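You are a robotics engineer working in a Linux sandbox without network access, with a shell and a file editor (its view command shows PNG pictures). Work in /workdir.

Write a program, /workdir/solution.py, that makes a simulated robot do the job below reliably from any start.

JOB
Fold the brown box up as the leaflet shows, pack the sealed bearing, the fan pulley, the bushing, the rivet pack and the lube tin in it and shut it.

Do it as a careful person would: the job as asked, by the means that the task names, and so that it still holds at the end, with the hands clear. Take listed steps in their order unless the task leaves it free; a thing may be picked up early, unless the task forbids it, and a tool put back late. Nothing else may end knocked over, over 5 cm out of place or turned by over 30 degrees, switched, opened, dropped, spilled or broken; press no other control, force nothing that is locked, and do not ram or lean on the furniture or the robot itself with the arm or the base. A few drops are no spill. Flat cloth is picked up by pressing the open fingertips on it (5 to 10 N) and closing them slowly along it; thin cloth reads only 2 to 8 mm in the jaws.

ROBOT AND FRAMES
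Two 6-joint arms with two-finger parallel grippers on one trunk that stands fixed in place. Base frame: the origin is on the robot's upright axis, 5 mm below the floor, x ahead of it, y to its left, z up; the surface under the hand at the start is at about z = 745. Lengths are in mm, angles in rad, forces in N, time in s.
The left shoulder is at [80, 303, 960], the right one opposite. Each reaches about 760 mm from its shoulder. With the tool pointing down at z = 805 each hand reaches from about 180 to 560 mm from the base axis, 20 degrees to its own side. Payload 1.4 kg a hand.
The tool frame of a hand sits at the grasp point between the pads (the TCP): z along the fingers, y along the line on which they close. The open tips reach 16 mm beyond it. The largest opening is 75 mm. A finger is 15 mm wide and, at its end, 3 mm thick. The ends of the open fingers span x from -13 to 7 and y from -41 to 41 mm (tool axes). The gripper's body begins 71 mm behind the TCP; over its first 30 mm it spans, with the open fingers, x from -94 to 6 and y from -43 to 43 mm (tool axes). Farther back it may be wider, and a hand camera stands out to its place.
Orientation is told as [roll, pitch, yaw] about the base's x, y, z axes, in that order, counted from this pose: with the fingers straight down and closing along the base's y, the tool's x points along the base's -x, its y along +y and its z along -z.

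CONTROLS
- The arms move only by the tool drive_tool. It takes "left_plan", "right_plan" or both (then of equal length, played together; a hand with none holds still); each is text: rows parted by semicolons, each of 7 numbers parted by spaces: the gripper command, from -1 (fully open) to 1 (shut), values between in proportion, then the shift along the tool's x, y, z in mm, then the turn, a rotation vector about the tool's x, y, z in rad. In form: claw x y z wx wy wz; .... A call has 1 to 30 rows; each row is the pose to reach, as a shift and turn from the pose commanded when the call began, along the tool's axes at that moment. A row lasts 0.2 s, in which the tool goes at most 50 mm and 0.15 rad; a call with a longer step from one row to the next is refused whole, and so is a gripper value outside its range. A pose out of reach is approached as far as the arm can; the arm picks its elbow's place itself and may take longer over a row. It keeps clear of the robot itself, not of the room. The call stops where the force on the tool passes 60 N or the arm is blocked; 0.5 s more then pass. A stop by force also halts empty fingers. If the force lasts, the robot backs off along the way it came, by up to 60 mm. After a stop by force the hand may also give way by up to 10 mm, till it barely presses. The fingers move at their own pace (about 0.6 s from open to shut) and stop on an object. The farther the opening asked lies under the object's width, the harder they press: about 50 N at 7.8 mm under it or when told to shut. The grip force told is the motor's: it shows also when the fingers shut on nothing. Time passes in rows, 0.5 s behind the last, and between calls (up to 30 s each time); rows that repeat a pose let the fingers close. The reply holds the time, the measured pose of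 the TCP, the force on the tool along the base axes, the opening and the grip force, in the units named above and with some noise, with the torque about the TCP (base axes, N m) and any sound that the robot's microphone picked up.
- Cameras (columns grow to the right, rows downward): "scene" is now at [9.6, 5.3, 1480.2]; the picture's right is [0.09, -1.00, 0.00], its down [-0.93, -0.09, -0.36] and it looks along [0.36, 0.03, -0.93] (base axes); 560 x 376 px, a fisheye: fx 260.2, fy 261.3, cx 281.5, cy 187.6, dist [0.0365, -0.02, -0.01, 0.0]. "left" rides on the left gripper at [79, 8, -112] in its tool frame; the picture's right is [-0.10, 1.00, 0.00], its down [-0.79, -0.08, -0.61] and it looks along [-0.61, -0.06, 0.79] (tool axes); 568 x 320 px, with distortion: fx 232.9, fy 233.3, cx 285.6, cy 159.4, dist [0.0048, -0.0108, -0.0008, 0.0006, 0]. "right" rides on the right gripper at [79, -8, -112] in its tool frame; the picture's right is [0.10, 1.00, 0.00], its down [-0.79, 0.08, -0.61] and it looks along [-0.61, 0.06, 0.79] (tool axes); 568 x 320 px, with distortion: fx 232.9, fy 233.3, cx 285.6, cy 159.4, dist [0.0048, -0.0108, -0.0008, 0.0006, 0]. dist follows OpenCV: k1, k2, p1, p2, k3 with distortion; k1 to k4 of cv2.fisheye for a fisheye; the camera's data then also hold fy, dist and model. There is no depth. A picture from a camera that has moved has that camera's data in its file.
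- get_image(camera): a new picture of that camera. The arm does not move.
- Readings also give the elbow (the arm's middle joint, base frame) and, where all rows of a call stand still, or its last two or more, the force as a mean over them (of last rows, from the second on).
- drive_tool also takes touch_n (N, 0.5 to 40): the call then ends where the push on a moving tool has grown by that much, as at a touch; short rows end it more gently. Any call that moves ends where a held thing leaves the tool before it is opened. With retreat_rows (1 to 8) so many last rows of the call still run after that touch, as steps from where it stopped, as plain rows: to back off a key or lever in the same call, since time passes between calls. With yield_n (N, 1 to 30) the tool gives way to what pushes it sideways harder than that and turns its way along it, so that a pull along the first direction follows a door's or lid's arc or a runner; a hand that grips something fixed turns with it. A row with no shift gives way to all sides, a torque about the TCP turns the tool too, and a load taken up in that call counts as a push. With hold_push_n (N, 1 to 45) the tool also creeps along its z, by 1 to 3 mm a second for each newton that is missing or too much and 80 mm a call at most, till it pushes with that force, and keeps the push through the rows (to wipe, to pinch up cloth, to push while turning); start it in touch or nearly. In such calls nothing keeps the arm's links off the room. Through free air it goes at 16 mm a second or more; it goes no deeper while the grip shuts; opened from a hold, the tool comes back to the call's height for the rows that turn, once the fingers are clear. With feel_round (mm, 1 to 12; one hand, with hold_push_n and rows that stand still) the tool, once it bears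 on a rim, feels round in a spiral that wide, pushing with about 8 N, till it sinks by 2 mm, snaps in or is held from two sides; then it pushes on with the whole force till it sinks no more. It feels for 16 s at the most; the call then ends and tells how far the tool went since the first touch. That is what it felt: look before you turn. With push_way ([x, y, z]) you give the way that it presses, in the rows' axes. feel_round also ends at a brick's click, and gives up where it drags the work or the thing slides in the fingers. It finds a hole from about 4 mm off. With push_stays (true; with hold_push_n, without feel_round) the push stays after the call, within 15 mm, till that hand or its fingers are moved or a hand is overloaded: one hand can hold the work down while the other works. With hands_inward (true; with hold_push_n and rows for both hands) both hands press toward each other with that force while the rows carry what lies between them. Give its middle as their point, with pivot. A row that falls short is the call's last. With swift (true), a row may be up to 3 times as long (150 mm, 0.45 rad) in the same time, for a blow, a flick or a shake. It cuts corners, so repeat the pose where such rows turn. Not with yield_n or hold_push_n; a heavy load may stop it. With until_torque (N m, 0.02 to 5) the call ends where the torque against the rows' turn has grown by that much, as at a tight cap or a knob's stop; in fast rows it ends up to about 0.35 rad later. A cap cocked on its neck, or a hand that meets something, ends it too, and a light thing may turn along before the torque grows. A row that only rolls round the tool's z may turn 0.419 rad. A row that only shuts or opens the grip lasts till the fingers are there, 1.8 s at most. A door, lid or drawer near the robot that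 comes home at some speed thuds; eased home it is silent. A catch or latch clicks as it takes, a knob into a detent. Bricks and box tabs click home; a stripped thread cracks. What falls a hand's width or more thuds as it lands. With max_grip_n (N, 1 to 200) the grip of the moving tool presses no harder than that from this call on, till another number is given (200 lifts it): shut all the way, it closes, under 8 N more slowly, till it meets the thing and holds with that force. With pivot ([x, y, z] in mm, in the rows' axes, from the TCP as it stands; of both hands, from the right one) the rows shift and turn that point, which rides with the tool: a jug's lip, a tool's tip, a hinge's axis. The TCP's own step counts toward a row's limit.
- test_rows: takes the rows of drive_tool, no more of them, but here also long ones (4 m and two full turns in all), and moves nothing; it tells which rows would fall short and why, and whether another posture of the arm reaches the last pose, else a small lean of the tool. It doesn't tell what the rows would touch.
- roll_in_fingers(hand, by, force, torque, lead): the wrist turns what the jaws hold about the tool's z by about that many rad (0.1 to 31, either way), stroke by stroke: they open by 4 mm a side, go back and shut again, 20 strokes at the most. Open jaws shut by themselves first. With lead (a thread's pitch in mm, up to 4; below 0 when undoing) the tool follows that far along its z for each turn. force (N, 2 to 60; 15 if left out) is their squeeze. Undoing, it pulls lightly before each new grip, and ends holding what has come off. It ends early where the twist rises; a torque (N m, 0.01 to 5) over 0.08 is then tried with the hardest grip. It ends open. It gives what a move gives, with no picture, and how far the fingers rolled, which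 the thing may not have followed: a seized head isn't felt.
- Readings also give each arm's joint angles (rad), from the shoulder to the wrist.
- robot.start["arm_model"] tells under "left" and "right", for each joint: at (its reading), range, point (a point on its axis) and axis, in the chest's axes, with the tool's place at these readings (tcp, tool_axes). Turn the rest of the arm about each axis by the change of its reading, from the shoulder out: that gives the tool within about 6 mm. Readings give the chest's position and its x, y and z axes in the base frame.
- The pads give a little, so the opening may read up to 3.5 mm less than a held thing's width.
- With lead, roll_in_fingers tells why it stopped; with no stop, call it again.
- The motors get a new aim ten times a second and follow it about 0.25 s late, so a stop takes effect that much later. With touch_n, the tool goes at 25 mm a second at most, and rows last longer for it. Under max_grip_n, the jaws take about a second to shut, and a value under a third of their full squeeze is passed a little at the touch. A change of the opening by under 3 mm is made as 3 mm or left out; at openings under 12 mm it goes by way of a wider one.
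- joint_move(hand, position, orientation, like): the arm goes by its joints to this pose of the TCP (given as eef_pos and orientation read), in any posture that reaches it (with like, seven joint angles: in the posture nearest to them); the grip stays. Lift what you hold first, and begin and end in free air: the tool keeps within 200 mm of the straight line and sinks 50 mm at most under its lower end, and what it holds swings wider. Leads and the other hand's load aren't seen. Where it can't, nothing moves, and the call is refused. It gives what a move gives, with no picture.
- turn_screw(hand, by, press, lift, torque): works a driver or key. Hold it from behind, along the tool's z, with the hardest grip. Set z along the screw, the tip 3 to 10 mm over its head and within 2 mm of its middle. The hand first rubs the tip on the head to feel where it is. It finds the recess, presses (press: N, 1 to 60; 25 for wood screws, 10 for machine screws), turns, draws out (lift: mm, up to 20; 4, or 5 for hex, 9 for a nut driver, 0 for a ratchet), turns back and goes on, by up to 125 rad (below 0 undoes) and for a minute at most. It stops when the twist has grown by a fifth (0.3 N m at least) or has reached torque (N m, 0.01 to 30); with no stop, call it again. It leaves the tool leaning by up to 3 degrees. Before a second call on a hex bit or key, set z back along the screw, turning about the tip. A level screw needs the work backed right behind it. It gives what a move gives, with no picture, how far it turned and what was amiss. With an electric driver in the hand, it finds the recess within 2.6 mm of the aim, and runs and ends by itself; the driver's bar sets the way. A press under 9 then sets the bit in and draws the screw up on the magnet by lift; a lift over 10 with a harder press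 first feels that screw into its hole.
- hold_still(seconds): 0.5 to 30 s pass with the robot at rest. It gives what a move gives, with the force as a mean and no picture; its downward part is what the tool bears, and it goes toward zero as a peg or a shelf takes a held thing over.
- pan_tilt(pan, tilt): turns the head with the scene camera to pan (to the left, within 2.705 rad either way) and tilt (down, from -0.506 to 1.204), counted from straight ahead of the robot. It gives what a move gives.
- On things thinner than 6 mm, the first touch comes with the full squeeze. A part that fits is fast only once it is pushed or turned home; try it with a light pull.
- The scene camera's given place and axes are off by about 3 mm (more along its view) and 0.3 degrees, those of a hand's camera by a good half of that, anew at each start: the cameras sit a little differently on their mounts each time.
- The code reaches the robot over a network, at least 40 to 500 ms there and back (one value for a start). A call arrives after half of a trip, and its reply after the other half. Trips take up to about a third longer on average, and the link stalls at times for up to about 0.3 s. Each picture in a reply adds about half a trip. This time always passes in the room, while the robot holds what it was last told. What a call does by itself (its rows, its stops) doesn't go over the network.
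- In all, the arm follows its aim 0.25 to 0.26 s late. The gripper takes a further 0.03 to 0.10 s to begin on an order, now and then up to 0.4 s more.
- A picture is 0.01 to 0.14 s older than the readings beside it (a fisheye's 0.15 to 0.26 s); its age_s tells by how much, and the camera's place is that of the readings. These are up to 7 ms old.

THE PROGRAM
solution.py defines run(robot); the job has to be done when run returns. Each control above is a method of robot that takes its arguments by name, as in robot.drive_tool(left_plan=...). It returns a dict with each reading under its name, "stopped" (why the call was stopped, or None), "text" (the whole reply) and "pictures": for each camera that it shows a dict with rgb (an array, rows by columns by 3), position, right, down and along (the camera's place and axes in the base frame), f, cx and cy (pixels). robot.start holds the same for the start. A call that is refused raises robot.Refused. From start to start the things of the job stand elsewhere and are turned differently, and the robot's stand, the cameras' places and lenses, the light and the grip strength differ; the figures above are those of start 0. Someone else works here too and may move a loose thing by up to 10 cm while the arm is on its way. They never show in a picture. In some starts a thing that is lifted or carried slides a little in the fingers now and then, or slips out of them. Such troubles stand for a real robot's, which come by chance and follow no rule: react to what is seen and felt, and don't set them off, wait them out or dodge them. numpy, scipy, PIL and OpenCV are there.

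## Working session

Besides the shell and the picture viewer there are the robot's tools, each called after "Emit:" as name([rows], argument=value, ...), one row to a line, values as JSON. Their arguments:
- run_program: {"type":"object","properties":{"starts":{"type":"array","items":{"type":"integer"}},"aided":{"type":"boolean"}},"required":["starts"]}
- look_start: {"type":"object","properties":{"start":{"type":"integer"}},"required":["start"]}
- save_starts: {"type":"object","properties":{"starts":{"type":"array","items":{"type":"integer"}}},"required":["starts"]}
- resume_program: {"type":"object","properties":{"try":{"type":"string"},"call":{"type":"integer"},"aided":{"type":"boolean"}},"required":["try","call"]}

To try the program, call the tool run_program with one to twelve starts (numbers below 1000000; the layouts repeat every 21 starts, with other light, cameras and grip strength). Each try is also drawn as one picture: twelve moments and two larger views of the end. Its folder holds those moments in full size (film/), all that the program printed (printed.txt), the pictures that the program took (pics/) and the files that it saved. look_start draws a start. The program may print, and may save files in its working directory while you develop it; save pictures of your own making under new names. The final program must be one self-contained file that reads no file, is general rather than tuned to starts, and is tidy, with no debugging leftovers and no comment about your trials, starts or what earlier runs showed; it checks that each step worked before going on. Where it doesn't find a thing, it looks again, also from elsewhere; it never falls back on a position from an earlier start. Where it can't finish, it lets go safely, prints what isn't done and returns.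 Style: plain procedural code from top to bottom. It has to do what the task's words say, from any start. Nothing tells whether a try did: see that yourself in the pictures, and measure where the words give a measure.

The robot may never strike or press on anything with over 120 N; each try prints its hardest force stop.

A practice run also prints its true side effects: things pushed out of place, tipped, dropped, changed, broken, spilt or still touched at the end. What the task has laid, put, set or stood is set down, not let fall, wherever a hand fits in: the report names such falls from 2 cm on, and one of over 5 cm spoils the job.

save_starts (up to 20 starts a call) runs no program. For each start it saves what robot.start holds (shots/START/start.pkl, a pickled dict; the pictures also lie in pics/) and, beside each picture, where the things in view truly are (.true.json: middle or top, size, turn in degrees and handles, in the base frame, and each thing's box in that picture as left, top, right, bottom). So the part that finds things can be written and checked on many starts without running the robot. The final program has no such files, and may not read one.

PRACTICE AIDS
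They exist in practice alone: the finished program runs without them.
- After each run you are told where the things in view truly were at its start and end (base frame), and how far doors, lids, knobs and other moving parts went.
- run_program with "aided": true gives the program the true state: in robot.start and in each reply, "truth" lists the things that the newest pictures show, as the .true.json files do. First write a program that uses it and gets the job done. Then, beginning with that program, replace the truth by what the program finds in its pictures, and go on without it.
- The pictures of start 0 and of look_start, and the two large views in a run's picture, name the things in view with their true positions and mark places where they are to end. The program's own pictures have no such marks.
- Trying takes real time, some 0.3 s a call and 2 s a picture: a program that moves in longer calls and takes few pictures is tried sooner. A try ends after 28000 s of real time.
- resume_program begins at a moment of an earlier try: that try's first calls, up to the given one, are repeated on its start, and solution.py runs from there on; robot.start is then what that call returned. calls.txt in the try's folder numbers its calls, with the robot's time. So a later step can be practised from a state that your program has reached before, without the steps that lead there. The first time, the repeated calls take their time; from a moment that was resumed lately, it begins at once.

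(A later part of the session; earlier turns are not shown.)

```bash
cd /workdir && cat src/j_fold.py
```

```text
# ---------------------------------------------------------------- folding

CREASE_MOMENT = 1.05            # N mm for each mm of a crease that is being folded
SET = 0.59                      # the share of a fold that stays when it has been held for some seconds
PINCH_PRESS = 33.0


def crease_point(name, option, finger, spot, roll, gap, force=(0, 0)):
    """The jaws lie across a crease, with the tip of the outer (1) or inner (-1) finger at a spot.

    The spot and the force are counted outward and upward from the crease; the roll leans the hand inward.
    """
    along, flip, pitch = option
    hinge, axis, outward, up = hinge_frame(name)
    R = turn(axis, roll) @ hand_axes(flip * outward, pitch)
    return place(hinge + along * axis + spot[0] * outward + spot[1] * up, R,
                 fingertip(finger * flip * gap / 2, pitch), gap, force[0] * outward + force[1] * up)


def crease_options(alongs, *more):
    return list(product(alongs, (1, -1), PITCHES, *more))


def crease_cost(along, flip, pitch, roll=-0.35):
    return abs(along) / 200 + abs(pitch - 0.2) / 2 + abs(roll + 0.35) / 2


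def polar(radius, angle):
    return radius * vec(np.cos(angle), np.sin(angle))


def pinch_point(name, option, anchor, roll, gap, press=0.0, order=None, push=0.0):
    """The inner fingertip stands this far inside a crease, and the hand is rolled about it."""
    p, R, _, force = crease_point(name, option, -1, (-anchor, CARD / 2), roll, gap, (-push, -press))
    return p, R, order or gap, force


def pinch_task(name, width, roll):
    def keys(*option):
        return [shifted(pinch_point(name, option, 67 - width, 15 * DEG, 75), 55 * EZ),
                pinch_point(name, option, 67 - width, 0, 75, PINCH_PRESS),
                pinch_point(name, option, 67 - width, roll, 65, PINCH_PRESS - 4),
                pinch_point(name, option, 45, 28 * DEG, 25, PINCH_PRESS - 4)]

    return crease_options((-25, 0, 25)), keys, crease_cost


def pinch(arm, name, option, width, start, angle, roll):
    """One stroke toward an angle: one fingertip pins the card while the other carries the panel's edge over.

    Returns the angle that the stroke should have reached.
    """
    anchor = min(67 - width * np.cos(start), 48)
    drop = np.clip(7 - width * np.sin(start), -2, 3.2)

    def at(*arguments):
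        return pinch_point(name, option, anchor, *arguments)

    rolls = np.linspace(0, roll, 8)[1:]
    slants = np.arcsin(np.minimum(np.sin(start) + anchor / width * np.sin(rolls), 0.995))
    gaps = anchor * np.cos(rolls) + width * np.cos(slants)
    least = anchor * np.cos(roll) + max(width * np.cos(angle - roll), 2) + 1
    tilt = -drop / 75
    move(arm, shifted(at(0, 75), 45 * EZ), shifted(at(tilt, 75), 8 * EZ), step=10, free=True)
    move(arm, *[at(tilt, 75, press) for press in (0, 4, PINCH_PRESS)], step=3)
    for _ in range(3):
        short = drop + 75 * option[1] * tool_pose(arm)[1][2, 1]
        if short < 1.4 or drop < 0:
            break
        log("short %.1f" % short)  # DEV
        tilt -= (short - 0.6) / 75
        move(arm, at(tilt, 75, PINCH_PRESS))
    first = grip(arm, 45, 10)
    if start < 12 * DEG:
        # Only friction lifts a flat edge, so the arm adds to the squeeze till the crease has given way.
        first, press = min(first, gaps[0]), PINCH_PRESS + world.edge_push - 3
        move(arm, at(tilt, first, press, 45, world.edge_push))
        move(arm, *[at(now, first, press, 45, world.edge_push) for now in (tilt / 2, 0, 0, *rolls[:3])],
             step=5, max_grip_n=12 + 1.2 * world.edge_push)
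        show(arm, "edge %s" % [first, arm.read_gap, arm.read_grip], fingertip(-option[1] * arm.read_gap / 2, option[2]))  # DEV
        if arm.read_gap < 49 and arm.read_grip < 3:
            world.edge_push = min(world.edge_push + 3, 12)
        rolls, gaps = rolls[3:], gaps[3:]
    move(arm, *[at(now, gap, PINCH_PRESS, max(gap - 14, least), world.edge_push / 3) for now, gap in zip(rolls, gaps)],
         step=8, max_grip_n=15 if start < 12 * DEG else 11)
    if anchor > 37 and angle > roll + np.pi / 2:
        gap = (anchor * np.sin(angle) + CARD / 2 * (1 + np.cos(angle))) / np.sin(angle - roll)
        move(arm, at(roll, gap, PINCH_PRESS, gap - 2), step=3, hold=2, max_grip_n=25)
        reached = angle
    else:
        reached = min(roll + slants[-1], angle)
    call("hold_still", seconds=8 if reached == angle else 2)
    show(arm, "pinch %.0f %s want %.0f" % (anchor, [first, arm.read_gap], reached / DEG), fingertip(-option[1] * arm.read_gap / 2, option[2]))  # DEV
    move(arm, at(roll - 3 * DEG, 75, 20), at(roll - 11 * DEG, 75, 3), shifted(at(15 * DEG, 75), 6 * EZ), step=5)
    move(arm, shifted(at(15 * DEG, 75), 55 * EZ), free=True)
    return reached


def fold_panel(name, angle):
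    """Fold a panel to an angle, stroke by stroke."""
    width = PANELS[name].width * world.x[SIZE]
    arm, option = take_places("fold the " + name, pinch_task(name, width, 31 * DEG))
    for _ in range(6):
        reached = pinch(arm, name, option, width, angle_of(name), angle, 31 * DEG)
        expect(name, reached * (SET if reached == angle else 0.53))
        look(arm)
        if reached == angle:
            break
    leave(arm)


def lift_inner_wall():
    arm, option = take_places("lift the inner wall", pinch_task("wall top", 53, 42 * DEG))
    expect("inner wall", 0.5 * pinch(arm, "wall top", option, 53, front_angles()[1], 75 * DEG, 42 * DEG))
    look(arm)
    leave(arm)


EAR_SPOTS = {(x, y): 0.2 * (y < 0) for x in (-50, 0, 50) for y in (-155, 200, 280)}


def fold_ear(name, angle):
    """Take an ear loosely between the jaws from above and twist it round its crease, with its side wall upright."""
    side = PANELS[name].parent
    start, first_side = angle_of(name), angle_of(side)

    def at(option, now, gap=8.0, side_angle=np.pi / 2):
        flip, lean, heading = option
        hinge, axis, outward, inward = hinge_frame(name, with_angles({side: side_angle}))
        along = blend(outward, inward, now)
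        R = turn(blend(EX, EY, heading), lean) @ hand_axes(flip * unit(cross(along, EZ)))
        return place(hinge + 37 * along, R, vec(-8, 0, 16), gap + 20 * abs(R[:, 1] @ axis))

    def keys(*option):
        first = at(option, start, 30, first_side)
        return [shifted(first, 55 * EZ), first] + [at(option, now) for now in np.linspace(start, angle, 4)[1:]]

    options = list(product((1, -1), vec(0, 7, 14, 20) * DEG, np.arange(-150, -29, 30) * DEG))
    arm, option = take_places("fold the " + name, (options, keys, lambda _, lean, __: 2 * lean),
                              holding(EAR_SPOTS, 18), [name])
    move(arm, keys(*option)[1], at(option, start), step=10, hold=1, free=True, max_grip_n=40)
    work(arm, [at(option, now) for now in np.linspace(start, angle, 19)], 14)
    show(arm, "ear", vec(-8, 0, 16))  # DEV
    call("hold_still", seconds=7)
    stays = SET * (angle - 5 * DEG)
    work(arm, [at(option, now, gap) for now, gap in np.linspace((angle, 8), (stays, 36), 8)[1:]], 16)
    move(arm, shifted(arm.aim, 40 * EZ), shifted(arm.aim, 60 * EZ, 75))
    expect(name, stays)
    expect(side, 79 * DEG, 5 * DEG)
    look(arm)
    leave(arm)


def front_angles():
    wall, top, inner = (world.x[crease(name)] for name in FRONT)
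    return wall, top + inner


FLOOR_SPOTS = {(x, y): abs(x) / 400 + 0.25 * (y > 90) for x in (-30, 0, 30) for y in (25, 50, 70, 115)}


def raise_front():
    """Take the lifted inner wall between the pads and carry it up till the front wall stands."""
    wall, hem = front_angles()

    def at(option, wall, gap=0.0, pull=0.0):
        slope = 48 * DEG + wall / 2
        return crease_point("front wall", option, 1, polar(55, wall) + polar(27, slope), slope - np.pi / 2, gap,
                            polar(pull, wall + np.pi / 2))

    def under(option, away):
        slope = max(wall + hem, 50 * DEG)
        edge = polar(55, wall) + polar(46, wall + hem) - (0, CARD / 2)
        spot = edge - polar(min((edge[1] - 1) / np.sin(slope), 22), slope) + away
        return crease_point("front wall", option, 1, spot, slope - np.pi / 2, 36)

    def keys(*option):
        return [under(option, (35, 45)), under(option, (2, 0)), at(option, 60 * DEG, 40),
                at(option, 90 * DEG)]

    arm, option = take_places("raise the front wall", (crease_options((-25, 0, 25)), keys, crease_cost),
                              holding(FLOOR_SPOTS, 25), FRONT)
    move(arm, under(option, (24, 1)), step=10, free=True)
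    move(arm, under(option, (1, 0)), step=5)
    show(arm, "under", fingertip(option[1] * 18, option[2]))  # DEV
    work(arm, between(arm.aim, at(option, wall), 8), max_grip_n=30, hold=2)
    show(arm, "clamp %s" % arm.read_gap, fingertip(0, option[2]))  # DEV
    bend(arm, [at(option, now, pull=3.5) for now in np.linspace(wall + 0.1, 90 * DEG, 15)])
    call("hold_still", seconds=7)
    work(arm, [at(option, now * DEG) for now in (80, 70, 60)], 12)
    grip(arm, 40, 30)
    move(arm, shifted(arm.aim, 45 * EZ, 75))
    expect("front wall", 48 * DEG)
    expect("inner wall", hem)
    look(arm)
    leave(arm)


HEM_ROLL = -28 * DEG
RAIL, RAIL_PITCH = vec(-84, 0, -66), -28 * DEG      # the gripper's far rail, and the pitch that sets it on a wall


def hem_push(option, wall, hem, effort=1.0, away=(0, 0)):
    """The inner fingertip pushes on the inner wall, and the outer finger is just outside the front wall."""
    slope = (wall + hem) / DEG
    spot = polar(55, wall) + polar(35, wall + hem) + polar(CARD / 2, wall + hem - np.pi / 2) + away
    gap = np.interp(slope, (180, 200), (42, 35))
    force = effort * polar(np.interp(slope, (100, 170, 205), (1.5, 7, 12)), min(slope + 100, 270) * DEG)
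    return crease_point("front wall", option, -1, spot, HEM_ROLL, gap, force)


def hem_squeeze(option, share):
    """The outer fingertip stays on the front wall while the jaws shut and the hand comes upright."""
    roll = (1 - share) * HEM_ROLL
    return crease_point("front wall", option, 1, (CARD / 2, 23), roll, 36 - 27 * share, polar(14, roll - np.pi / 2))


def hem_press(option, press, gap=0.0):
    """The jaws are round the doubled front wall, and the gripper's rail presses on its top."""
    p, R, _, force = crease_point("front wall", (*option[:2], RAIL_PITCH), 0, (-3.5, 17), 0.0, gap, (0, -press))
    return p, R, gap, np.r_[force[:3], RAIL]


def roll_hem():
    """Push the inner wall over the ears, squeeze it against the front wall and press its tabs home."""
    wall, hem = front_angles()

    def keys(*option):
        return [hem_push(option, wall, hem, 0, (15, lift)) for lift in (45, 5)] \
            + [hem_push(option, np.pi / 2, np.pi / 2), hem_squeeze(option, 1), hem_press(option, 50)]

    options = [(-flip * along, flip, pitch) for along, flip, pitch in crease_options((40, 55))]
    arm, option = take_places("roll the inner wall over", (options, keys, lambda _, __, pitch: abs(pitch) / 2),
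                              holding(FLOOR_SPOTS, 22), FRONT + FRONT_EARS)
    move(arm, keys(*option)[1], step=10, free=True, max_grip_n=200)
    hems = np.maximum(np.linspace(55 * DEG, 120 * DEG, 14), hem)
    work(arm, [hem_push(option, *state) for state in np.linspace((wall, hem, 0.5), (82 * DEG, hems[0], 1), 8)]
         + [hem_push(option, 85 * DEG, now) for now in hems], 9, hold=3)
    for effort in (1.4, 1.8):
        hem_state(arm, "down")  # DEV
        if tool_point(arm, fingertip(0, option[2]))[2] > box_point(0, 0, 35)[2]:
            work(arm, [hem_push(option, 85 * DEG, hems[-1], effort)], hold=4)
    hem_state(arm, "down")  # DEV
    squeezes = [hem_squeeze(option, share) for share in np.linspace(0, 1, 9)]
    work(arm, [(p, R, (gap - 4) * (gap > 16), force) for p, R, gap, force in squeezes], 4, hold=10)
    hem_state(arm, "squeeze")  # DEV
    if 5 < arm.read_gap < 21:
        lock_hem(arm, option)
    move(arm, shifted(arm.aim, 0))
    move(arm, shifted(arm.aim, 0, 40.0 if world.locked else 75.0), hold=2, max_grip_n=30)
    move(arm, shifted(arm.aim, 70 * EZ), step=10)
    for name, angle in zip(FRONT + FRONT_EARS + WALLS[:2], (90, 82, 98, 90, 90, 89, 89) if world.locked else (50, 25, 72)):
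        expect(name, angle * DEG, DEG if world.locked else 7 * DEG)
    leave(arm)


def lock_hem(arm, option):
    """Squeeze the walls together, ease the grip so that they can slide in it, and press till the tabs click."""
    clicks = world.clicks
    work(arm, [hem_press(option, 6)], 4, hold=2, max_grip_n=4)
    for _ in range(3):
        work(arm, [hem_press(option, 4)], hold=9, max_grip_n=200)
        hem_state(arm, "tight")  # DEV
        for force in (14, 26, 36, 45, 54, 54):
            work(arm, [hem_press(option, force)], hold=9, max_grip_n=4)
            hem_state(arm, "press %d" % force)  # DEV
            if world.clicks - clicks >= 2:
                world.locked = True
                return


def lid_angles():
    return vec(world.x[crease("back wall")], world.x[crease("lid")])


def lid_ridge(wall, lid):
    """Where the flap's crease is, counted from the back wall's crease."""
    return polar(48, wall) + polar(173, wall + lid)


TRAY_SPOTS = {(x, y): abs(x) / 200 for x in (-30, 0, 30) for y in (-40, -20, 0, 30)}


def lift_lid():
    """Lift the lid by its upright flap, so that a finger gets under it."""
    flap, top = world.x[crease("flap")], 70 * DEG

    def at(option, slope, gap):
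        roll = max(slope + flap - 92 * DEG, -40 * DEG)
        spot = lid_ridge(0.8 * slope, 0.2 * slope) + polar(18, slope + flap) + polar(min(gap / 2, 9), roll)
        return crease_point("back wall", option, 1, spot, roll, gap)

    def keys(*option):
        first = at(option, 0, 30)
        return [shifted(first, -55 * first[1][:, 2]), first, at(option, top, 0)]

    arm, option = take_places("lift the lid", (crease_options((-25, 0, 25)), keys, crease_cost),
                              holding(TRAY_SPOTS, 15), LID)
    move(arm, at(option, 0, 30), step=10, free=True)
    grip(arm, 0, 20)
    work(arm, [at(option, now, 0) for now in np.linspace(0, top, 10)], 15)
    call("hold_still", seconds=7)
    work(arm, [at(option, now, 0) for now in np.linspace(top, 0.35 * top, 6)], 15)
    grip(arm, 40, 20)
    move(arm, shifted(arm.aim, -50 * arm.aim[1][:, 2], 75))
    expect("back wall", 26 * DEG)
    expect("lid", 0, 3 * DEG)
    look(arm)
    leave(arm)


def lid_push(option, angles, away=0.0, force=(0, 0), gap=0.0):
    """A fingertip lies against the lid's outer face near the flap; the other one takes over as the lid sinks."""
    along, twist, pitch = option
    hinge, axis, outward, up = hinge_frame("back wall")
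    slope = np.sum(angles)
    lean = np.interp(slope / DEG, (20, 90), (36, 25)) * DEG
    spot = lid_ridge(*angles) - polar(26, max(slope, np.pi / 2 - lean)) + polar(CARD / 2 + away, slope - np.pi / 2)
    R = turn(axis, -lean - 17 * DEG * abs(np.sin(twist))) @ turn(outward, pitch) @ turn(EZ, twist) @ hand_axes(-axis)
    first, second = (vec(6 * np.cos(twist), side * np.sign(twist) * gap / 2, 16) for side in (1, -1))
    normal = blend(outward, up, slope - np.pi / 2)
    sunk = max(normal @ R @ (first - second), 0)
    tip = hinge + along * axis + spot[0] * outward + max(spot[1], 14) * up + sunk * normal
    return tip - R @ first, R, gap, np.r_[force[0] * outward + force[1] * up, second if sunk else first]


LID_OPTIONS = list(product((-20, 0, 20), vec(-90, -60, -30, 0, 30, 60, 90) * DEG, vec(-25, -12, 0, 12, 25) * DEG))


def lid_cost(along, _, pitch):
    return abs(along) / 100 + abs(pitch) / 2


def raise_back():
    """Push the lid up from behind till the back wall stands, and keep it there to set the creases."""
    start, end = np.minimum(lid_angles(), vec(20, 0) * DEG), vec(90, 25) * DEG

    def keys(*option):
        first = lid_push(option, start, 12)
        return [shifted(first, 45 * hinge_frame("back wall")[2] + 15 * EZ), first,
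                lid_push(option, end / 2), lid_push(option, end)]

    arm, option = take_places("raise the back wall", (LID_OPTIONS, keys, lid_cost), holding(TRAY_SPOTS, 15), LID)
    move(arm, keys(*option)[1], step=10, free=True)
    work(arm, [lid_push(option, now) for now in np.r_[np.linspace(start, (end[0], 15 * DEG), 14), [end]]], 14)
    call("hold_still", seconds=9)
    work(arm, [lid_push(option, now) for now in np.linspace(end, 0.4 * end, 8)], 25)
    move(arm, shifted(arm.aim, 60 * hinge_frame("back wall")[2]))
    expect("back wall", 48 * DEG)
    expect("lid", 11 * DEG, 4 * DEG)
    leave(arm)


def straddle(option, slope, ahead, depth, force=(0, 0), gap=58.0, finger=1, slid=0.0):
    """The inner fingertip lies on the sloping lid; the outer one is this far ahead of its end and under its face."""
    tilt = np.arcsin(depth / gap)
    spot = (slid - 183, 48) + polar(173 + ahead, slope * DEG) + polar(CARD / 2 - depth, slope * DEG + np.pi / 2)
    if finger < 0:
        spot = spot - polar(gap, slope * DEG - tilt)
    return crease_point("front wall", option, finger, spot, slope * DEG - tilt, gap, force)


def front_stop(option, away=0.0, height=30.0):
    """The shut fingers stand against the outside of the front wall."""
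    return crease_point("front wall", option, 0, (5 + away, height), -38 * DEG, 0.0)


def back_stop(option, away=0.0, force=(0, 0), height=27.0):
    """The shut fingers lean against the top of the back wall."""
    hinge, axis, outward, up = hinge_frame("back wall")
    R = turn(axis, -7 * DEG) @ turn(outward, option[2]) @ hand_axes(-np.sign(option[1]) * outward)
    return place(hinge + (10 + away) * outward + (height + 20) * up, R, vec(-6, 0, -4), 0.0,
                 force[0] * outward + force[1] * up)


OVER = vec(90, 45) * DEG


def swing_keys(*option):
    first = lid_push(option, np.minimum(lid_angles(), vec(45, 8) * DEG), 20, gap=55)
    return [shifted(first, 45 * hinge_frame("back wall")[2]), first, lid_push(option, OVER, gap=55),
            lid_push(option, vec(90, 62) * DEG, gap=55), back_stop(option, 0, (-9, -5))]


def tuck_keys(*option):
    return [front_stop(option, 30, 70), front_stop(option), straddle(option, 42, 32, 24),
            straddle(option, 12, -10, 30, (-8, -2)), straddle(option, 0, 12, -8, (0, -14), 75, -1)]


SWING = [option for option in LID_OPTIONS if abs(option[1]) > 1], swing_keys, lid_cost
TUCK = crease_options([0]), tuck_keys, crease_cost


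def plan_shutting(parts):
    """The rating, arm and option for the hand in front of the box, and those for the hand behind it."""
    return [(ranked(*task, [arm], parts, card_blocks(LID)) or [(0, arm, None)])[0]
            for task, arm in ((TUCK, world.front_arm), (SWING, other(world.front_arm)))]


def place_for_shutting():
    place_box([TUCK, SWING], lambda: min(plan[0] for plan in plan_shutting([])))


def shut_lid():
    """Swing the lid over, bend its flap in behind the front wall and press it home."""
    def both(front_points, back_points, rows):
        paths = [[point for a, b in zip([arm.aim] + points, points) for point in between(a, b, rows)]
                 for arm, points in ((front, front_points), (back, back_points))]
        play_joints([track(front, paths[0]), track(back, paths[1])])
        front.aim, back.aim = front_points[-1], back_points[-1]
        show(front, "f", fingertip(grasp[1] * front.read_gap / 2, grasp[2])); show(back, " b", back.aim[3][3:]); take_view(front)  # DEV

    place_for_shutting()
    (_, front, grasp), (_, back, option) = plan_shutting(part_blocks())
    if not (grasp and option):
        raise Failed("the arms have no room to shut the lid")
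    log("plan shut", np.round(grasp, 1), np.round(option, 1))  # DEV
    start = np.minimum(lid_angles(), vec(45, 8) * DEG)
    travel(front, front_stop(grasp, 30, 70))
    move(front, front_stop(grasp), max_grip_n=40)
    travel(back, swing_keys(*option)[0])
    look(back)
    move(back, swing_keys(*option)[1], step=10, free=True)
    move(back, *[lid_push(option, now, gap=55) for now in np.linspace(start, OVER, 8)[1:]],
         lid_push(option, vec(90, 62) * DEG, 0, (0, -2), 55), step=14)
    expect("back wall", 85 * DEG, 3 * DEG)
    expect("lid", 62 * DEG)
    look(back)
    move(front, front_stop(grasp, 30), front_stop(grasp, 35, 150), straddle(grasp, 42, 32, 30), step=20)
    move(front, straddle(grasp, 21, 32, 24, (0, -1), finger=-1), step=8)
    show(front, "on", fingertip(grasp[1] * 29, grasp[2]))  # DEV
    move(back, shifted(back.aim, 25 * EZ + 20 * hinge_frame("back wall")[2]), back_stop(option, 40, height=80),
         back_stop(option, 25), step=15)
    expect("lid", 72 * DEG)
    look(front)
    both([front.aim], [back_stop(option, -3, (-2, -1))], 5)
    both([straddle(grasp, 21, 14, 25, (-2, -2), slid=6), straddle(grasp, 21, -10, 30, (-8, -3), slid=12)],
         [back_stop(option, -6, (-4, -3)), back_stop(option, -12, (-10, -5))], 5)
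    both([straddle(grasp, 11, -10, 30, (-8, -3), slid=14)], [back_stop(option, -14, (-10, -5))], 5)
    both([straddle(grasp, 7, -2, 18, (-7, -8), 62, slid=14), straddle(grasp, 0, 12, -8, (0, -14), 75, -1, slid=14)],
         [back_stop(option, -14, (-9, -5)), back_stop(option, -14, (-4, -5))], 5)
    call("hold_still", seconds=8)
    both([shifted(front.aim, 0), shifted(front.aim, 50 * EZ)], [back.aim, back.aim], 5)
    move(back, back_stop(option, -14), back_stop(option, 30), back_stop(option, 40, height=80), step=6)
    for name in LID[:2]:
        expect(name, np.pi / 2)
    expect("flap", 85 * DEG)
    leave(back)
```

```bash
cd /workdir && cat src/g_look.py; cat dev.py | head -120; cat exp.py solution.py
```

```text
# ---------------------------------------------------------------- looking

def hand_axes(closing, pitch=0.0, down=-EZ):
    """Tool axes with the jaws along a direction and the body leaning toward the camera's side."""
    z = blend(down, -cross(closing, down), pitch)
    return np.stack([cross(closing, z), closing + 0 * z, z], -1)


def everything_but(arm, *parts):
    return fixed_blocks() + card_blocks() + part_blocks(*parts) + [table_block()] + arm_blocks(other(arm))


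def viewpoints(arm, targets, low, high, room):
    """Postures in free air near some points, with the share of these that the hand camera sees."""
    random = np.random.default_rng(1)
    count = 1500
    p = random.choice(targets, count) + random.uniform([-90, -90, low], [90, 90, high], (count, 3))
    R = rot(random.uniform(-0.6, 0.6, (count, 3)) * [1, 1, 0]) \
        @ hand_axes(blend(EY, -EX, random.uniform(-2.2, 2.2, count)), np.full(count, 0.25))
    q = true_joints_for(arm, p, R)
    good = np.nonzero(joint_margin(arm, q) > 0.15)[0]
    good = good[clearance(arm, q[good], 75.0, everything_but(arm)) > room]
    local = ((targets - p[good, None]) @ R[good] - arm.camera[0]) @ arm.camera[1]
    seen = (sample(arm.blind, lens(arm.optics, local), 1) == 0) & (local[..., 2] > 0.5 * norm(local))
    return q[good], seen.mean(1)


def calibrate(arm, count=8):
    """Find an arm's errors from views of the flat blank in postures as unlike as can be."""
    rim = (np.abs(EDGE_POINTS[:, 0]) > 130) | (np.abs(EDGE_POINTS[:, 1] - 80) > 270)
    targets = card_points(world.x, EDGE_POINTS[rim][::4], EDGE_PANEL[rim][::4])
    views, visited = [], []
    while len(views) < count:
        if len(visited) > 2 * count:
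            raise Failed("the %s camera does not show the blank" % arm.hand)
        q, seen = viewpoints(arm, targets, 50, 170, 35 if len(views) > 1 else 75)
        if not len(q):
            break
        novelty = np.min([norm((q - before) * [2, 2, 1.5, 1, 1, 0.6]) for before in visited] or [1], 0)
        visited.append(q[np.argmax(novelty * np.minimum(seen, 0.4 if len(views) > 1 else 1))])
        travel_joints(arm, visited[-1], 75.0)
        view = take_view(arm)
        if fit_view(view):
            views.append(view)
    rest(arm)
    return views


def calibrate_arms():
    before = world.spread.copy()
    scene = take_view()
    fit_view(scene)
    taken = [calibrate(arm) for arm in world.arms]
    world.spread = before
    fit_view(scene)
    for views in filter(None, taken):
        fit_fingertips(views)
        log("cal", [round(fit_view(view), 2) for view in views])  # DEV


# ---------------------------------------------------------------- following the box

def slab_points():
    """Points round both faces of each panel: place, step to the next point, panel number."""
    found = []
    for item, face in product(PANELS.values(), (-1.2, 1.2)):
        for a, b in zip(item.outline, np.roll(item.outline, -1, 0)):
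            count = int(norm(b - a) / 16) + 1
            found += [np.r_[a + k / count * (b - a) + face * EZ, (b - a) / count, item.index] for k in range(count)]
    found = np.array(found)
    return found[:, :3], found[:, 3:6], found[:, 6].astype(int)


SLAB_POINTS, SLAB_STEPS, SLAB_PANEL = slab_points()


def add_evidence(view):
    """Give a view its votes for and against card, and its brightness gradient."""
    usable = view.hidden + covered(view, part_blocks()) == 0
    votes, light = card_votes(view.warmth), cv2.GaussianBlur(np.log(view.colour.sum(-1) + 40), (0, 0), 0.7)
    view.zoom, view.pose = 1 if view.arm else 2, camera_pose(view, world.x)
    view.votes = cv2.resize(np.where(view.over_table, votes, np.minimum(votes, 0)) * usable, None,
                            fx=view.zoom, fy=view.zoom)
    view.gradient = np.dstack(np.gradient(light)[::-1]) * usable[..., None]
    return view


def silhouette(view, points):
    """The pixels of a view's votes that the card covers."""
    local = (points - view.pose[0]) @ view.pose[1]
    ahead = local[:, 2] > 0.1 * norm(local)
    pixels = np.int32(16 * (view.zoom * (lens(view.picture, local[ahead]) + 0.5) - 0.5))
    mask = np.zeros(view.votes.shape, np.uint8)
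    for corners in filter(len, np.split(pixels, np.nonzero(np.diff(SLAB_PANEL[ahead]))[0] + 1)):
        cv2.fillConvexPoly(mask, cv2.convexHull(corners), 1, shift=4)
    return mask


def support(views, states, names=()):
    """How well the views bear out each state, by the card's silhouette and by these panels' free edges."""
    points, scores = card_points(states, SLAB_POINTS, SLAB_PANEL), np.zeros(len(states))
    for view, k in product(views, range(len(states))):
        mask = silhouette(view, points[k])
        scores[k] += cv2.mean(view.votes, mask)[0] * cv2.countNonZero(mask)
    for item in (PANELS[name] for name in names):
        free = (SLAB_PANEL == item.index) & ((SLAB_POINTS + SLAB_STEPS / 2 - item.hinge) @ item.outward > 1)
        ends = card_points(states, (SLAB_POINTS + SLAB_STEPS)[free], SLAB_PANEL[free])
        for view in views:
            a, b = project(view, points[:, free], view.pose), project(view, ends, view.pose)
            slope = dot(sample(view.gradient, np.linspace(a, b, 5)[1:]), unit(b - a)[..., ::-1] * [1, -1])
            strength = np.minimum(np.abs(slope) / 0.08, 1).mean(0) - 0.15 * (slope != 0).mean(0)
            scores += 2 * dot(strength, np.minimum(norm(b - a), 30))
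    return scores


def fit_box(views):
    """Find the box's place and its doubtful angles; returns how well its outline then fits."""
    doubts, expected = world.doubts, world.x.copy()
    creases, spreads = [crease(name) for name in doubts], vec(*doubts.values())
    steps = np.eye(len(world.x))[POSE + creases] \
        * np.r_[1, 1, 0.4 * DEG, np.full(len(creases), DEG)][:, None]

    def improve(changes):
        states = world.x + np.vstack([0 * world.x, changes])
        surprise = np.log1p(((states - expected)[:, creases] / spreads) ** 2).sum(1)
        best = np.argmax(support(views, states, doubts) - 50 * surprise - 3 * norm((states - expected)[:, BOX]))
        world.x = states[best]
        return best > 0

    def descend(moves, sizes):
        for size in sizes:
            while improve(size * np.vstack([moves, -moves])):
                pass

    descend(steps[:3], (12, 4, 1.5))
    for step, index, spread in zip(steps[3:], creases, spreads):
        changes = np.arange(-12 * spread, 12 * spread, 2.5 * DEG)
        improve(np.outer(changes[np.abs(world.x[index] + changes - 55 * DEG) < 65 * DEG] / DEG, step))
    descend(np.vstack([steps, np.diff(steps[3:], axis=0)]), (4, 1.5, 0.6))
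    found, world.x[POSE] = world.x[POSE], expected[POSE]
    move_box(found)
    world.doubts, agreeing, count = {}, 0, 1
    for view in views:
        mask = silhouette(view, card_points(world.x, SLAB_POINTS, SLAB_PANEL))
        votes = (view.votes * (2.0 * mask - 1))[cv2.morphologyEx(mask, cv2.MORPH_GRADIENT, np.ones((13, 13))) > 0]
        agreeing, count = agreeing + votes.sum(), count + np.abs(votes).sum()
    return agreeing / count


def look(arm=None):
    """Bring the box's state up to date, with the head and one hand or with all three cameras."""
    views = [add_evidence(take_view(camera)) for camera in [None] + ([arm] if arm else world.arms)]
    quality = fit_box(views)
    if quality < 0.7:
        log("POOR %.2f" % quality)  # DEV
        world.doubts = dict.fromkeys(list(PANELS)[1:], 7 * DEG)
        quality = fit_box(views)
    compare(quality)  # DEV
    if quality < 0.5:
        raise Failed("the box does not look as it should")
    return views


def loose_parts():
    return [name for name in PARTS if name not in world.packed]


def search_parts():
    """Look for the missing parts with the head, then with the hands where it does not see the table."""
    spots = level_grid(vec(450, 0, table_height()), vec(360, 800), 40).reshape(-1, 3)
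    spots = unseen = spots[off_table(spots) < 1]
    for arm in [None] + 4 * world.arms:
        if len(world.parts) == len(PARTS):
            return
        if arm:
            unseen = unseen if len(unseen) > 20 else spots
            near = unseen[norm(unseen - arm.shoulder) < np.minimum(norm(unseen - other(arm).shoulder) + 50, 780)]
            q, seen = viewpoints(arm, near, 130, 260, 40) if len(near) else ([], [])
            if len(q):
                travel_joints(arm, q[seen.argmax()], 75.0)
        view = take_view(arm)
        scan_table(view, [name for name in PARTS if name not in world.parts])
        origin, R = camera_pose(view, world.x)
        unseen = unseen[(sample(view.hidden, project(view, unseen), 1) > 0) | (unit(unseen - origin) @ R[:, 2] < 0.5)]
        if arm:
            rest(arm)
    if len(world.parts) < len(PARTS):
        raise Failed("not found: " + ", ".join(name for name in PARTS if name not in world.parts))


def survey():
    """Find the blank, the table, the leaflet, the arms' errors and the parts."""
    for arm in world.arms:
        take_control(arm)
    for arm in world.arms:
        rest(arm)
    for pan in (-0.1, 0.5, -0.7):
        call("pan_tilt", pan=pan, tilt=1.08)
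        views = []
        for arm in world.arms:
            travel_joints(arm, REST_JOINTS + [0.9, 0, 0, 0, 0, 0])
            views.append(take_view())
            rest(arm)
        if find_blank(*room_map(views)):
            break
    else:
        raise Failed("not found: the flat box")
    find_furniture(*room_map(views))
    lid_side = np.sign(np.cos(world.x[POSE][2]))
    world.front_arm = world.arms[int(lid_side > 0)]
    world.work_pose = vec(435, -120 * lid_side, (90 - 93 * lid_side) * DEG)
    calibrate_arms()
    find_furniture(*room_map(views))
    search_parts()


import glob,os,pickle
D=os.path.dirname(os.path.abspath(__file__))
for f in sorted(glob.glob(D+'/src/*.py')): exec(compile(open(f).read(),f,'exec'))
np.set_printoptions(suppress=True,precision=1,linewidth=200)
SH={'left side':'Ls','right side':'Rs','left front ear':'Lfe','right front ear':'Rfe','left back ear':'Lbe','right back ear':'Rbe','front wall':'F','wall top':'T','inner wall':'I','back wall':'B','lid':'Lid','lid flap':'Fl','left lid wing':'Lw','right lid wing':'Rw'}
MY={v:k.replace('lid flap','flap').replace('lid wing','wing') for k,v in SH.items()}
def tr(r):
    o={}
    for t in r.get('truth',[]):
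        if 'now' in t and t['name'][10:] in SH: o[SH[t['name'][10:]]]=t['now']
        if t['name']=='brown box': o['box']=(*t['centre'],t['yaw'],t['tilt'])
    return o
_seen={}
def trs(r,all=False):
    o=[]
    for k,v in sorted(tr(r).items()):
        v=tuple(int(a) for a in v) if k=='box' else round(v)
        if all or np.abs(np.subtract(_seen.get(k,0),v)).max()>(2 if k=='box' else 1): o.append(f'{k}={v}'.replace(' ','')); _seen[k]=v
    return ' '.join(o)
LOGF=None
def out(*a):
    t=' '.join(' '.join(str(v).split()).replace('[ ','[').replace(', ',',') for v in a)
    if LOGF: LOGF.write(t+'\n'); LOGF.flush()
    else: print(t)
log=lambda *a:out(*[np.array(v) if isinstance(v,list) and v and isinstance(v[0],np.floating) else v for v in a])
def show(a,tag='',t=vec(7,0,16)):
    p,R=tool_pose(a); c,Rb=box_pose()
    I=lambda v:','.join('%d'%round(x) for x in v)
    out(' ',tag,'tip',I(Rb.T@(p+R@t-c)),'F',I(Rb.T@np.array(world.last.get(a.hand+'_contact_force',[0,0,0]))),trs(world.last))
import zlib
def dump(): return zlib.compress(pickle.dumps({k:v for k,v in vars(world).items() if k not in('robot','last')}),1)
def undump(b): vars(world).setdefault('edge_push',6.); vars(world).setdefault('locked',False); vars(world).update(pickle.loads(zlib.decompress(b) if b[0]==0x78 else b))
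def checkpoint(what):
    if LOGF: open(f'ck_{world.robot.n}.pkl','wb').write(dump())
    out('##',world.robot.n,what,'t%d'%world.robot.t)
def restore(rb,run,n):
    undump(open(glob.glob(f'{D}/runs/{run}*/ck_{n}.pkl')[0],'rb').read()); world.robot=rb; rb.n=n
def snapshot(): return {'world':dump()}
def overlay(view,k=2):
    im=cv2.resize(view.picture['rgb'][...,::-1],None,fx=k,fy=k,interpolation=cv2.INTER_CUBIC)
    cs,_=cv2.findContours(cv2.resize(np.uint8(view.hidden>0),None,fx=k,fy=k),cv2.RETR_LIST,cv2.CHAIN_APPROX_NONE); cv2.drawContours(im,cs,-1,(255,0,255),1)
    e=getattr(view,'edges',None) or visible_edges(view,world.x,camera_pose(view,world.x)); off=getattr(view,'offset',np.zeros(len(e.panel)))
    for p,o,b in zip(e.pixels,off,e.beyond):
        cv2.circle(im,tuple(np.int32(((p+.5)*k-.5)*16)),12,(0,255,0) if abs(o)<1.2 else (0,0,255) if np.isfinite(o) else (255,255,0) if b>=0 else (0,255,255),-1,cv2.LINE_AA,4)
    return im[::-1,::-1].copy() if view.arm else im
def sheet(ims,n=2,f='v/a.png'):
    h=max(i.shape[0] for i in ims); w=max(i.shape[1] for i in ims); ims=[np.pad(i,((0,h-i.shape[0]),(0,w-i.shape[1]),(0,0))) for i in ims]
    while len(ims)%n: ims.append(ims[0]*0)
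    cv2.imwrite(f,np.vstack([np.hstack(ims[i:i+n]) for i in range(0,len(ims),n)]))
def why(task,arms=None,blocks=(),touched=None):
    keys=stack([task[1](*o) for o in task[0]]); p,R,gap,force=keys
    touched=(card_blocks() if touched is None else touched)+[table_block()]
    for a in arms or world.arms:
        q=true_joints_for(a,p,R); m=joint_margin(a,q); c=clearance(a,q,gap,fixed_blocks()+list(blocks),touched)
        push=joint_loads(a,q,force)[1]; s=strain(a,q,push); am=joint_margin(a,q+push/STIFFNESS)
        k=np.argmax(np.minimum.reduce([(m-.05)/.2,(c-2)/20,(1.25-s)/.25,(am-.04)/.15]).min(1)); print(a.hand,np.round(task[0][k],2).tolist(),'jm',m[k].round(2).tolist(),'cl',c[k].round(),'strain',s[k].round(2).tolist(),'aim',am[k].round(2).tolist())

TRUE={}; THINGS={}; FRESH={}; world.clicks=0
def note_truth(r):
    t=tr(r); TRUE.update(t); THINGS.update({t['name']:t for t in r.get('truth',[])})
    if r.get('pictures'): FRESH.update(t)
    else: FRESH.clear()
def part_error(p): return 'err %s'%(p.centre[:2]-THINGS[p.name]['centre'][:2]).round() if p.name in THINGS else ''
_est={}
def compare(q):
    o=[]
    for k,n in MY.items():
        g=round(world.x[crease(n)]/DEG); t=round(FRESH[k]) if k in FRESH else None; g0,t0=_est.get(k,(0,0))
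        if abs(g-g0)>2 or t is not None and abs(t-t0)>3: o.append(f'{k}{g}'+(f'({t})' if t is not None and abs(t-g)>2 else '')); _est[k]=g,t0 if t is None else t
    p=world.x[POSE]*[1,1,1/DEG]
    if np.abs(p-_est.get('p',0)).max()>4: o.append('@%d,%d,%d'%tuple(p.round())); _est['p']=p
    if 'box' in FRESH:
        v=FRESH['box']; e=np.r_[world.x[BOX][:3]-v[:3],wrap(world.x[BOX][3]-v[3]*DEG)/DEG]
        if np.abs(e-_est.get('e',99)).max()>3.5: o.append('err%d,%d,%d,%d'%tuple(e.round())); _est['e']=e
    if o or q<.8: out(' L%d'%world.robot.n,'%.2f'%q,*o)
def state(run,n):
    """offline: the world as it was at the last picture up to call n"""
    import rec
    L=rec.load(glob.glob(D+'/runs/'+run+'*')[0])
    undump([x[3] for x in L[1:] if 'world' in x[3] and x[3]['n']<=n][-1]['world']); return L
def patch():
    """older pickles lack the furniture"""
    if hasattr(world,'furniture'):
        old=bool(world.furniture); del world.furniture; R=turn(EZ,0.03)
        world.table=block((540,0,table_height()),(360,620,.1),R) if old else block((600,0,table_height()),(300,500,.1))
        foot=vec(650,30,table_height()); world.walls=[]; world.table_warmth=-.1
        world.leaflet=[block(foot + R @ vec(87, 0, 125), (153, 222, 3), R @ turn(EY, -55 * DEG)),block(foot + R @ vec(140, 0, 50), (70, 215, 50), R)]*old
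        for a in world.arms: a.table_warmth=-.1
def plan_view(tag='',extra=()):
    k=.26; im=np.full((270,380,3),255,np.uint8); P=lambda p:np.int32(np.stack([190-k*p[...,1],265-k*p[...,0]],-1)*16)
    def rect(b,c,t=1): cv2.polylines(im,[P(b[:3]+(vec((1,1,0),(1,-1,0),(-1,-1,0),(-1,1,0))*b[3:6])@b[7:].reshape(3,3).T)],True,c,t,cv2.LINE_AA,4)
    rect(world.table,(200,120,0)); rect(PLINTH,(0,0,0)); [rect(b,(120,120,120)) for b in world.leaflet[:1]]
    for a in world.arms: cv2.circle(im,tuple(P(a.shoulder)),int(480*k*16),(200,255,200),1,cv2.LINE_AA,4)
    for x,c in [(world.x,(40,100,180))]+[(e,(0,170,0)) for e in extra]:
        for n,it in PANELS.items(): cv2.polylines(im,[P(np.array([panel_point(n,p,x) for p in it.outline]))],True,c,1,cv2.LINE_AA,4)
    for n,p in world.parts.items(): cv2.circle(im,tuple(P(p.centre)),int(p.size[0]/2*k*16),{'s':(130,130,130),'f':(0,0,0),'b':(0,180,220),'r':(0,0,255),'l':(255,0,0)}[n[0]],-1,cv2.LINE_AA,4)
    cv2.putText(im,str(tag),(3,14),0,.5,(0,0,0)); im[0]=im[:,0]=0
    return im
def restore_at(rb,run,n):
    """the world at any call of an earlier run"""
    import rec
    for name,k,r,note in rec.load(glob.glob(D+'/runs/'+run+'*')[0])[1:]:
        if note['n']>n: break
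        if 'world' in note: undump(note['world'])
        for arm in getattr(world,'arms',[]):
            if 'left_eef_pos' in r: read_arm(arm,r)
            if arm.hand+'_plan' in k:
                row=np.array(k[arm.hand+'_plan'].split(';')[-1].split(),float); p,R=chain(arm,arm.command)[:2]
                arm.command=solve_joints(arm,p+R@row[1:4],R@rot(row[4:])); arm.gap=37.5*(1-row[0])
    world.robot=rb; rb.n=n; world.last=rb.start
    for arm in world.arms: arm.aim=here(arm)
def tips(a,tag=''):
    p,R=tool_pose(a); c,Rb=box_pose(); I=lambda v:','.join('%.0f'%x for x in v)
    t=[Rb.T@(p+R@vec(1+6*np.sign(-R[2,0]),s*a.read_gap/2,16)-c) for s in(-1,1)]
    out(tag,*['%s,%.1f'%(I(v[:2]),v[2]) for v in t],'gap',a.read_gap,a.read_grip,'F',I(Rb.T@world.last.get(a.hand+'_contact_force',np.zeros(3))),'T',I(100*Rb.T@world.last.get(a.hand+'_wrist_torque',np.zeros(3))),trs(world.last))
def hem_state(arm,tag):
    t=tr(world.last); p,R=tool_pose(arm); c,Rb=box_pose()
    out(' ',tag,'tip',(Rb.T@(p+R@vec(-5,0,16)-c)+[0,91.5,0]).round(),'rail',(Rb.T@(p+R@RAIL-c)+[0,91.5,0]).round(),'gap',arm.read_gap,arm.read_grip,'F',(Rb.T@world.last.get(arm.hand+'_contact_force',np.zeros(3))).round(),[t.get(k) for k in('F','T','I','Ls')],t.get('box'))
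import dev
from dev import *
def run(rb): dev.run(rb); checkpoint('end')
import sys,traceback
sys.path.insert(0,'/workdir')
import rec, exp, dev
def run(robot):
    dev.LOGF=open('log.txt','w')
    try: exp.run(rec.Rec(robot))
    except Exception as e:
        t=('EXC',repr(e),[f'{f.name}:{f.lineno}' for f in traceback.extract_tb(e.__traceback__)[1:]]); print(*t); dev.out(*t)
```

```bash
cd /workdir && ls runs | tail -8; grep -v "^ pinch\|^short\|^ edge\|^cal\|^ press\|^ down" runs/066_start43/log.txt | sed -n '/lift the lid/,$p' | cut -c1-200
```

```text
063_start39
064_start39
065_start39
066_start32
066_start33
066_start39
066_start43
066_start49
## 544 lift the lid t1117
plan lift the lid r [-25.0,-1.0,0.7] [30.0,-20.0,0.0,0.6] 0.39
L558 0.85 B26(23) @413,115,183 err-4,-7,5,-1
L564 0.84 err-4,-3,5,-2
## 564 raise the back wall t1166
plan raise the back wall r [0.0,0.5,0.2] [0.0,-40.0,0.0,0.6] -0.1
L569 0.77 @414,110,183 err-4,-12,5,-1
L580 0.91 B37 Lid12(7) @414,121,184 err-4,-1,5,0
## 580 pack the bushing t1238
carry 90.95189788401638 4.1
pack bushing r [299.5 -413.6 736.1 0. 0.4] [414.1 111.9 739.1 1.8 0.4]
see bushing 0.83 [2.5 -3.5] 35.0 err [0. 3.]
 at tip 150,523,1 F 0,-1,2 Fl=56 I=103 Lid=7
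width 36.8
CUT stopped in row 5 (right hand): the held thing left the tool; the commanded pose is now the measured one []
TROUBLE the bushing slipped from the jaws
L597 0.92 Rbe84(89) Fl56 Lw87
saw bushing [299. -410.] 0.74
## 597 pack the bushing t1284
carry 90.95189788401638 4.1
pack bushing r [299. -410. 736.1 0. 0.4] [414.1 111.9 739.1 1.8 0.4]
see bushing 0.82 [0. -3.5] 35.0 err [0. 2.]
 at tip 146,520,1 F -1,-1,2 
width 37.0
 put tip 8,11,6 F 0,0,8 B=42
see bushing 0.27 [-2.5 -7. ] 35.0 err [-6. -3.]
saw bushing [414. 108.] 0.70
## 615 pack the sealed bearing t1331
carry 172.67159694442103 3.06
pack sealed bearing r [647.5 -410.5 736.1 1.6 0.6] [368.1 145.9 739.1 1.8 0.6]
see sealed bearing 0.13 [20.5 -4. ] 48.0 err [-34. -26.]
see sealed bearing 0.23 [23. -106.5] 48.0 err [-34. -131.]
TROUBLE the sealed bearing is not where it was seen
## 649 end t1395
```

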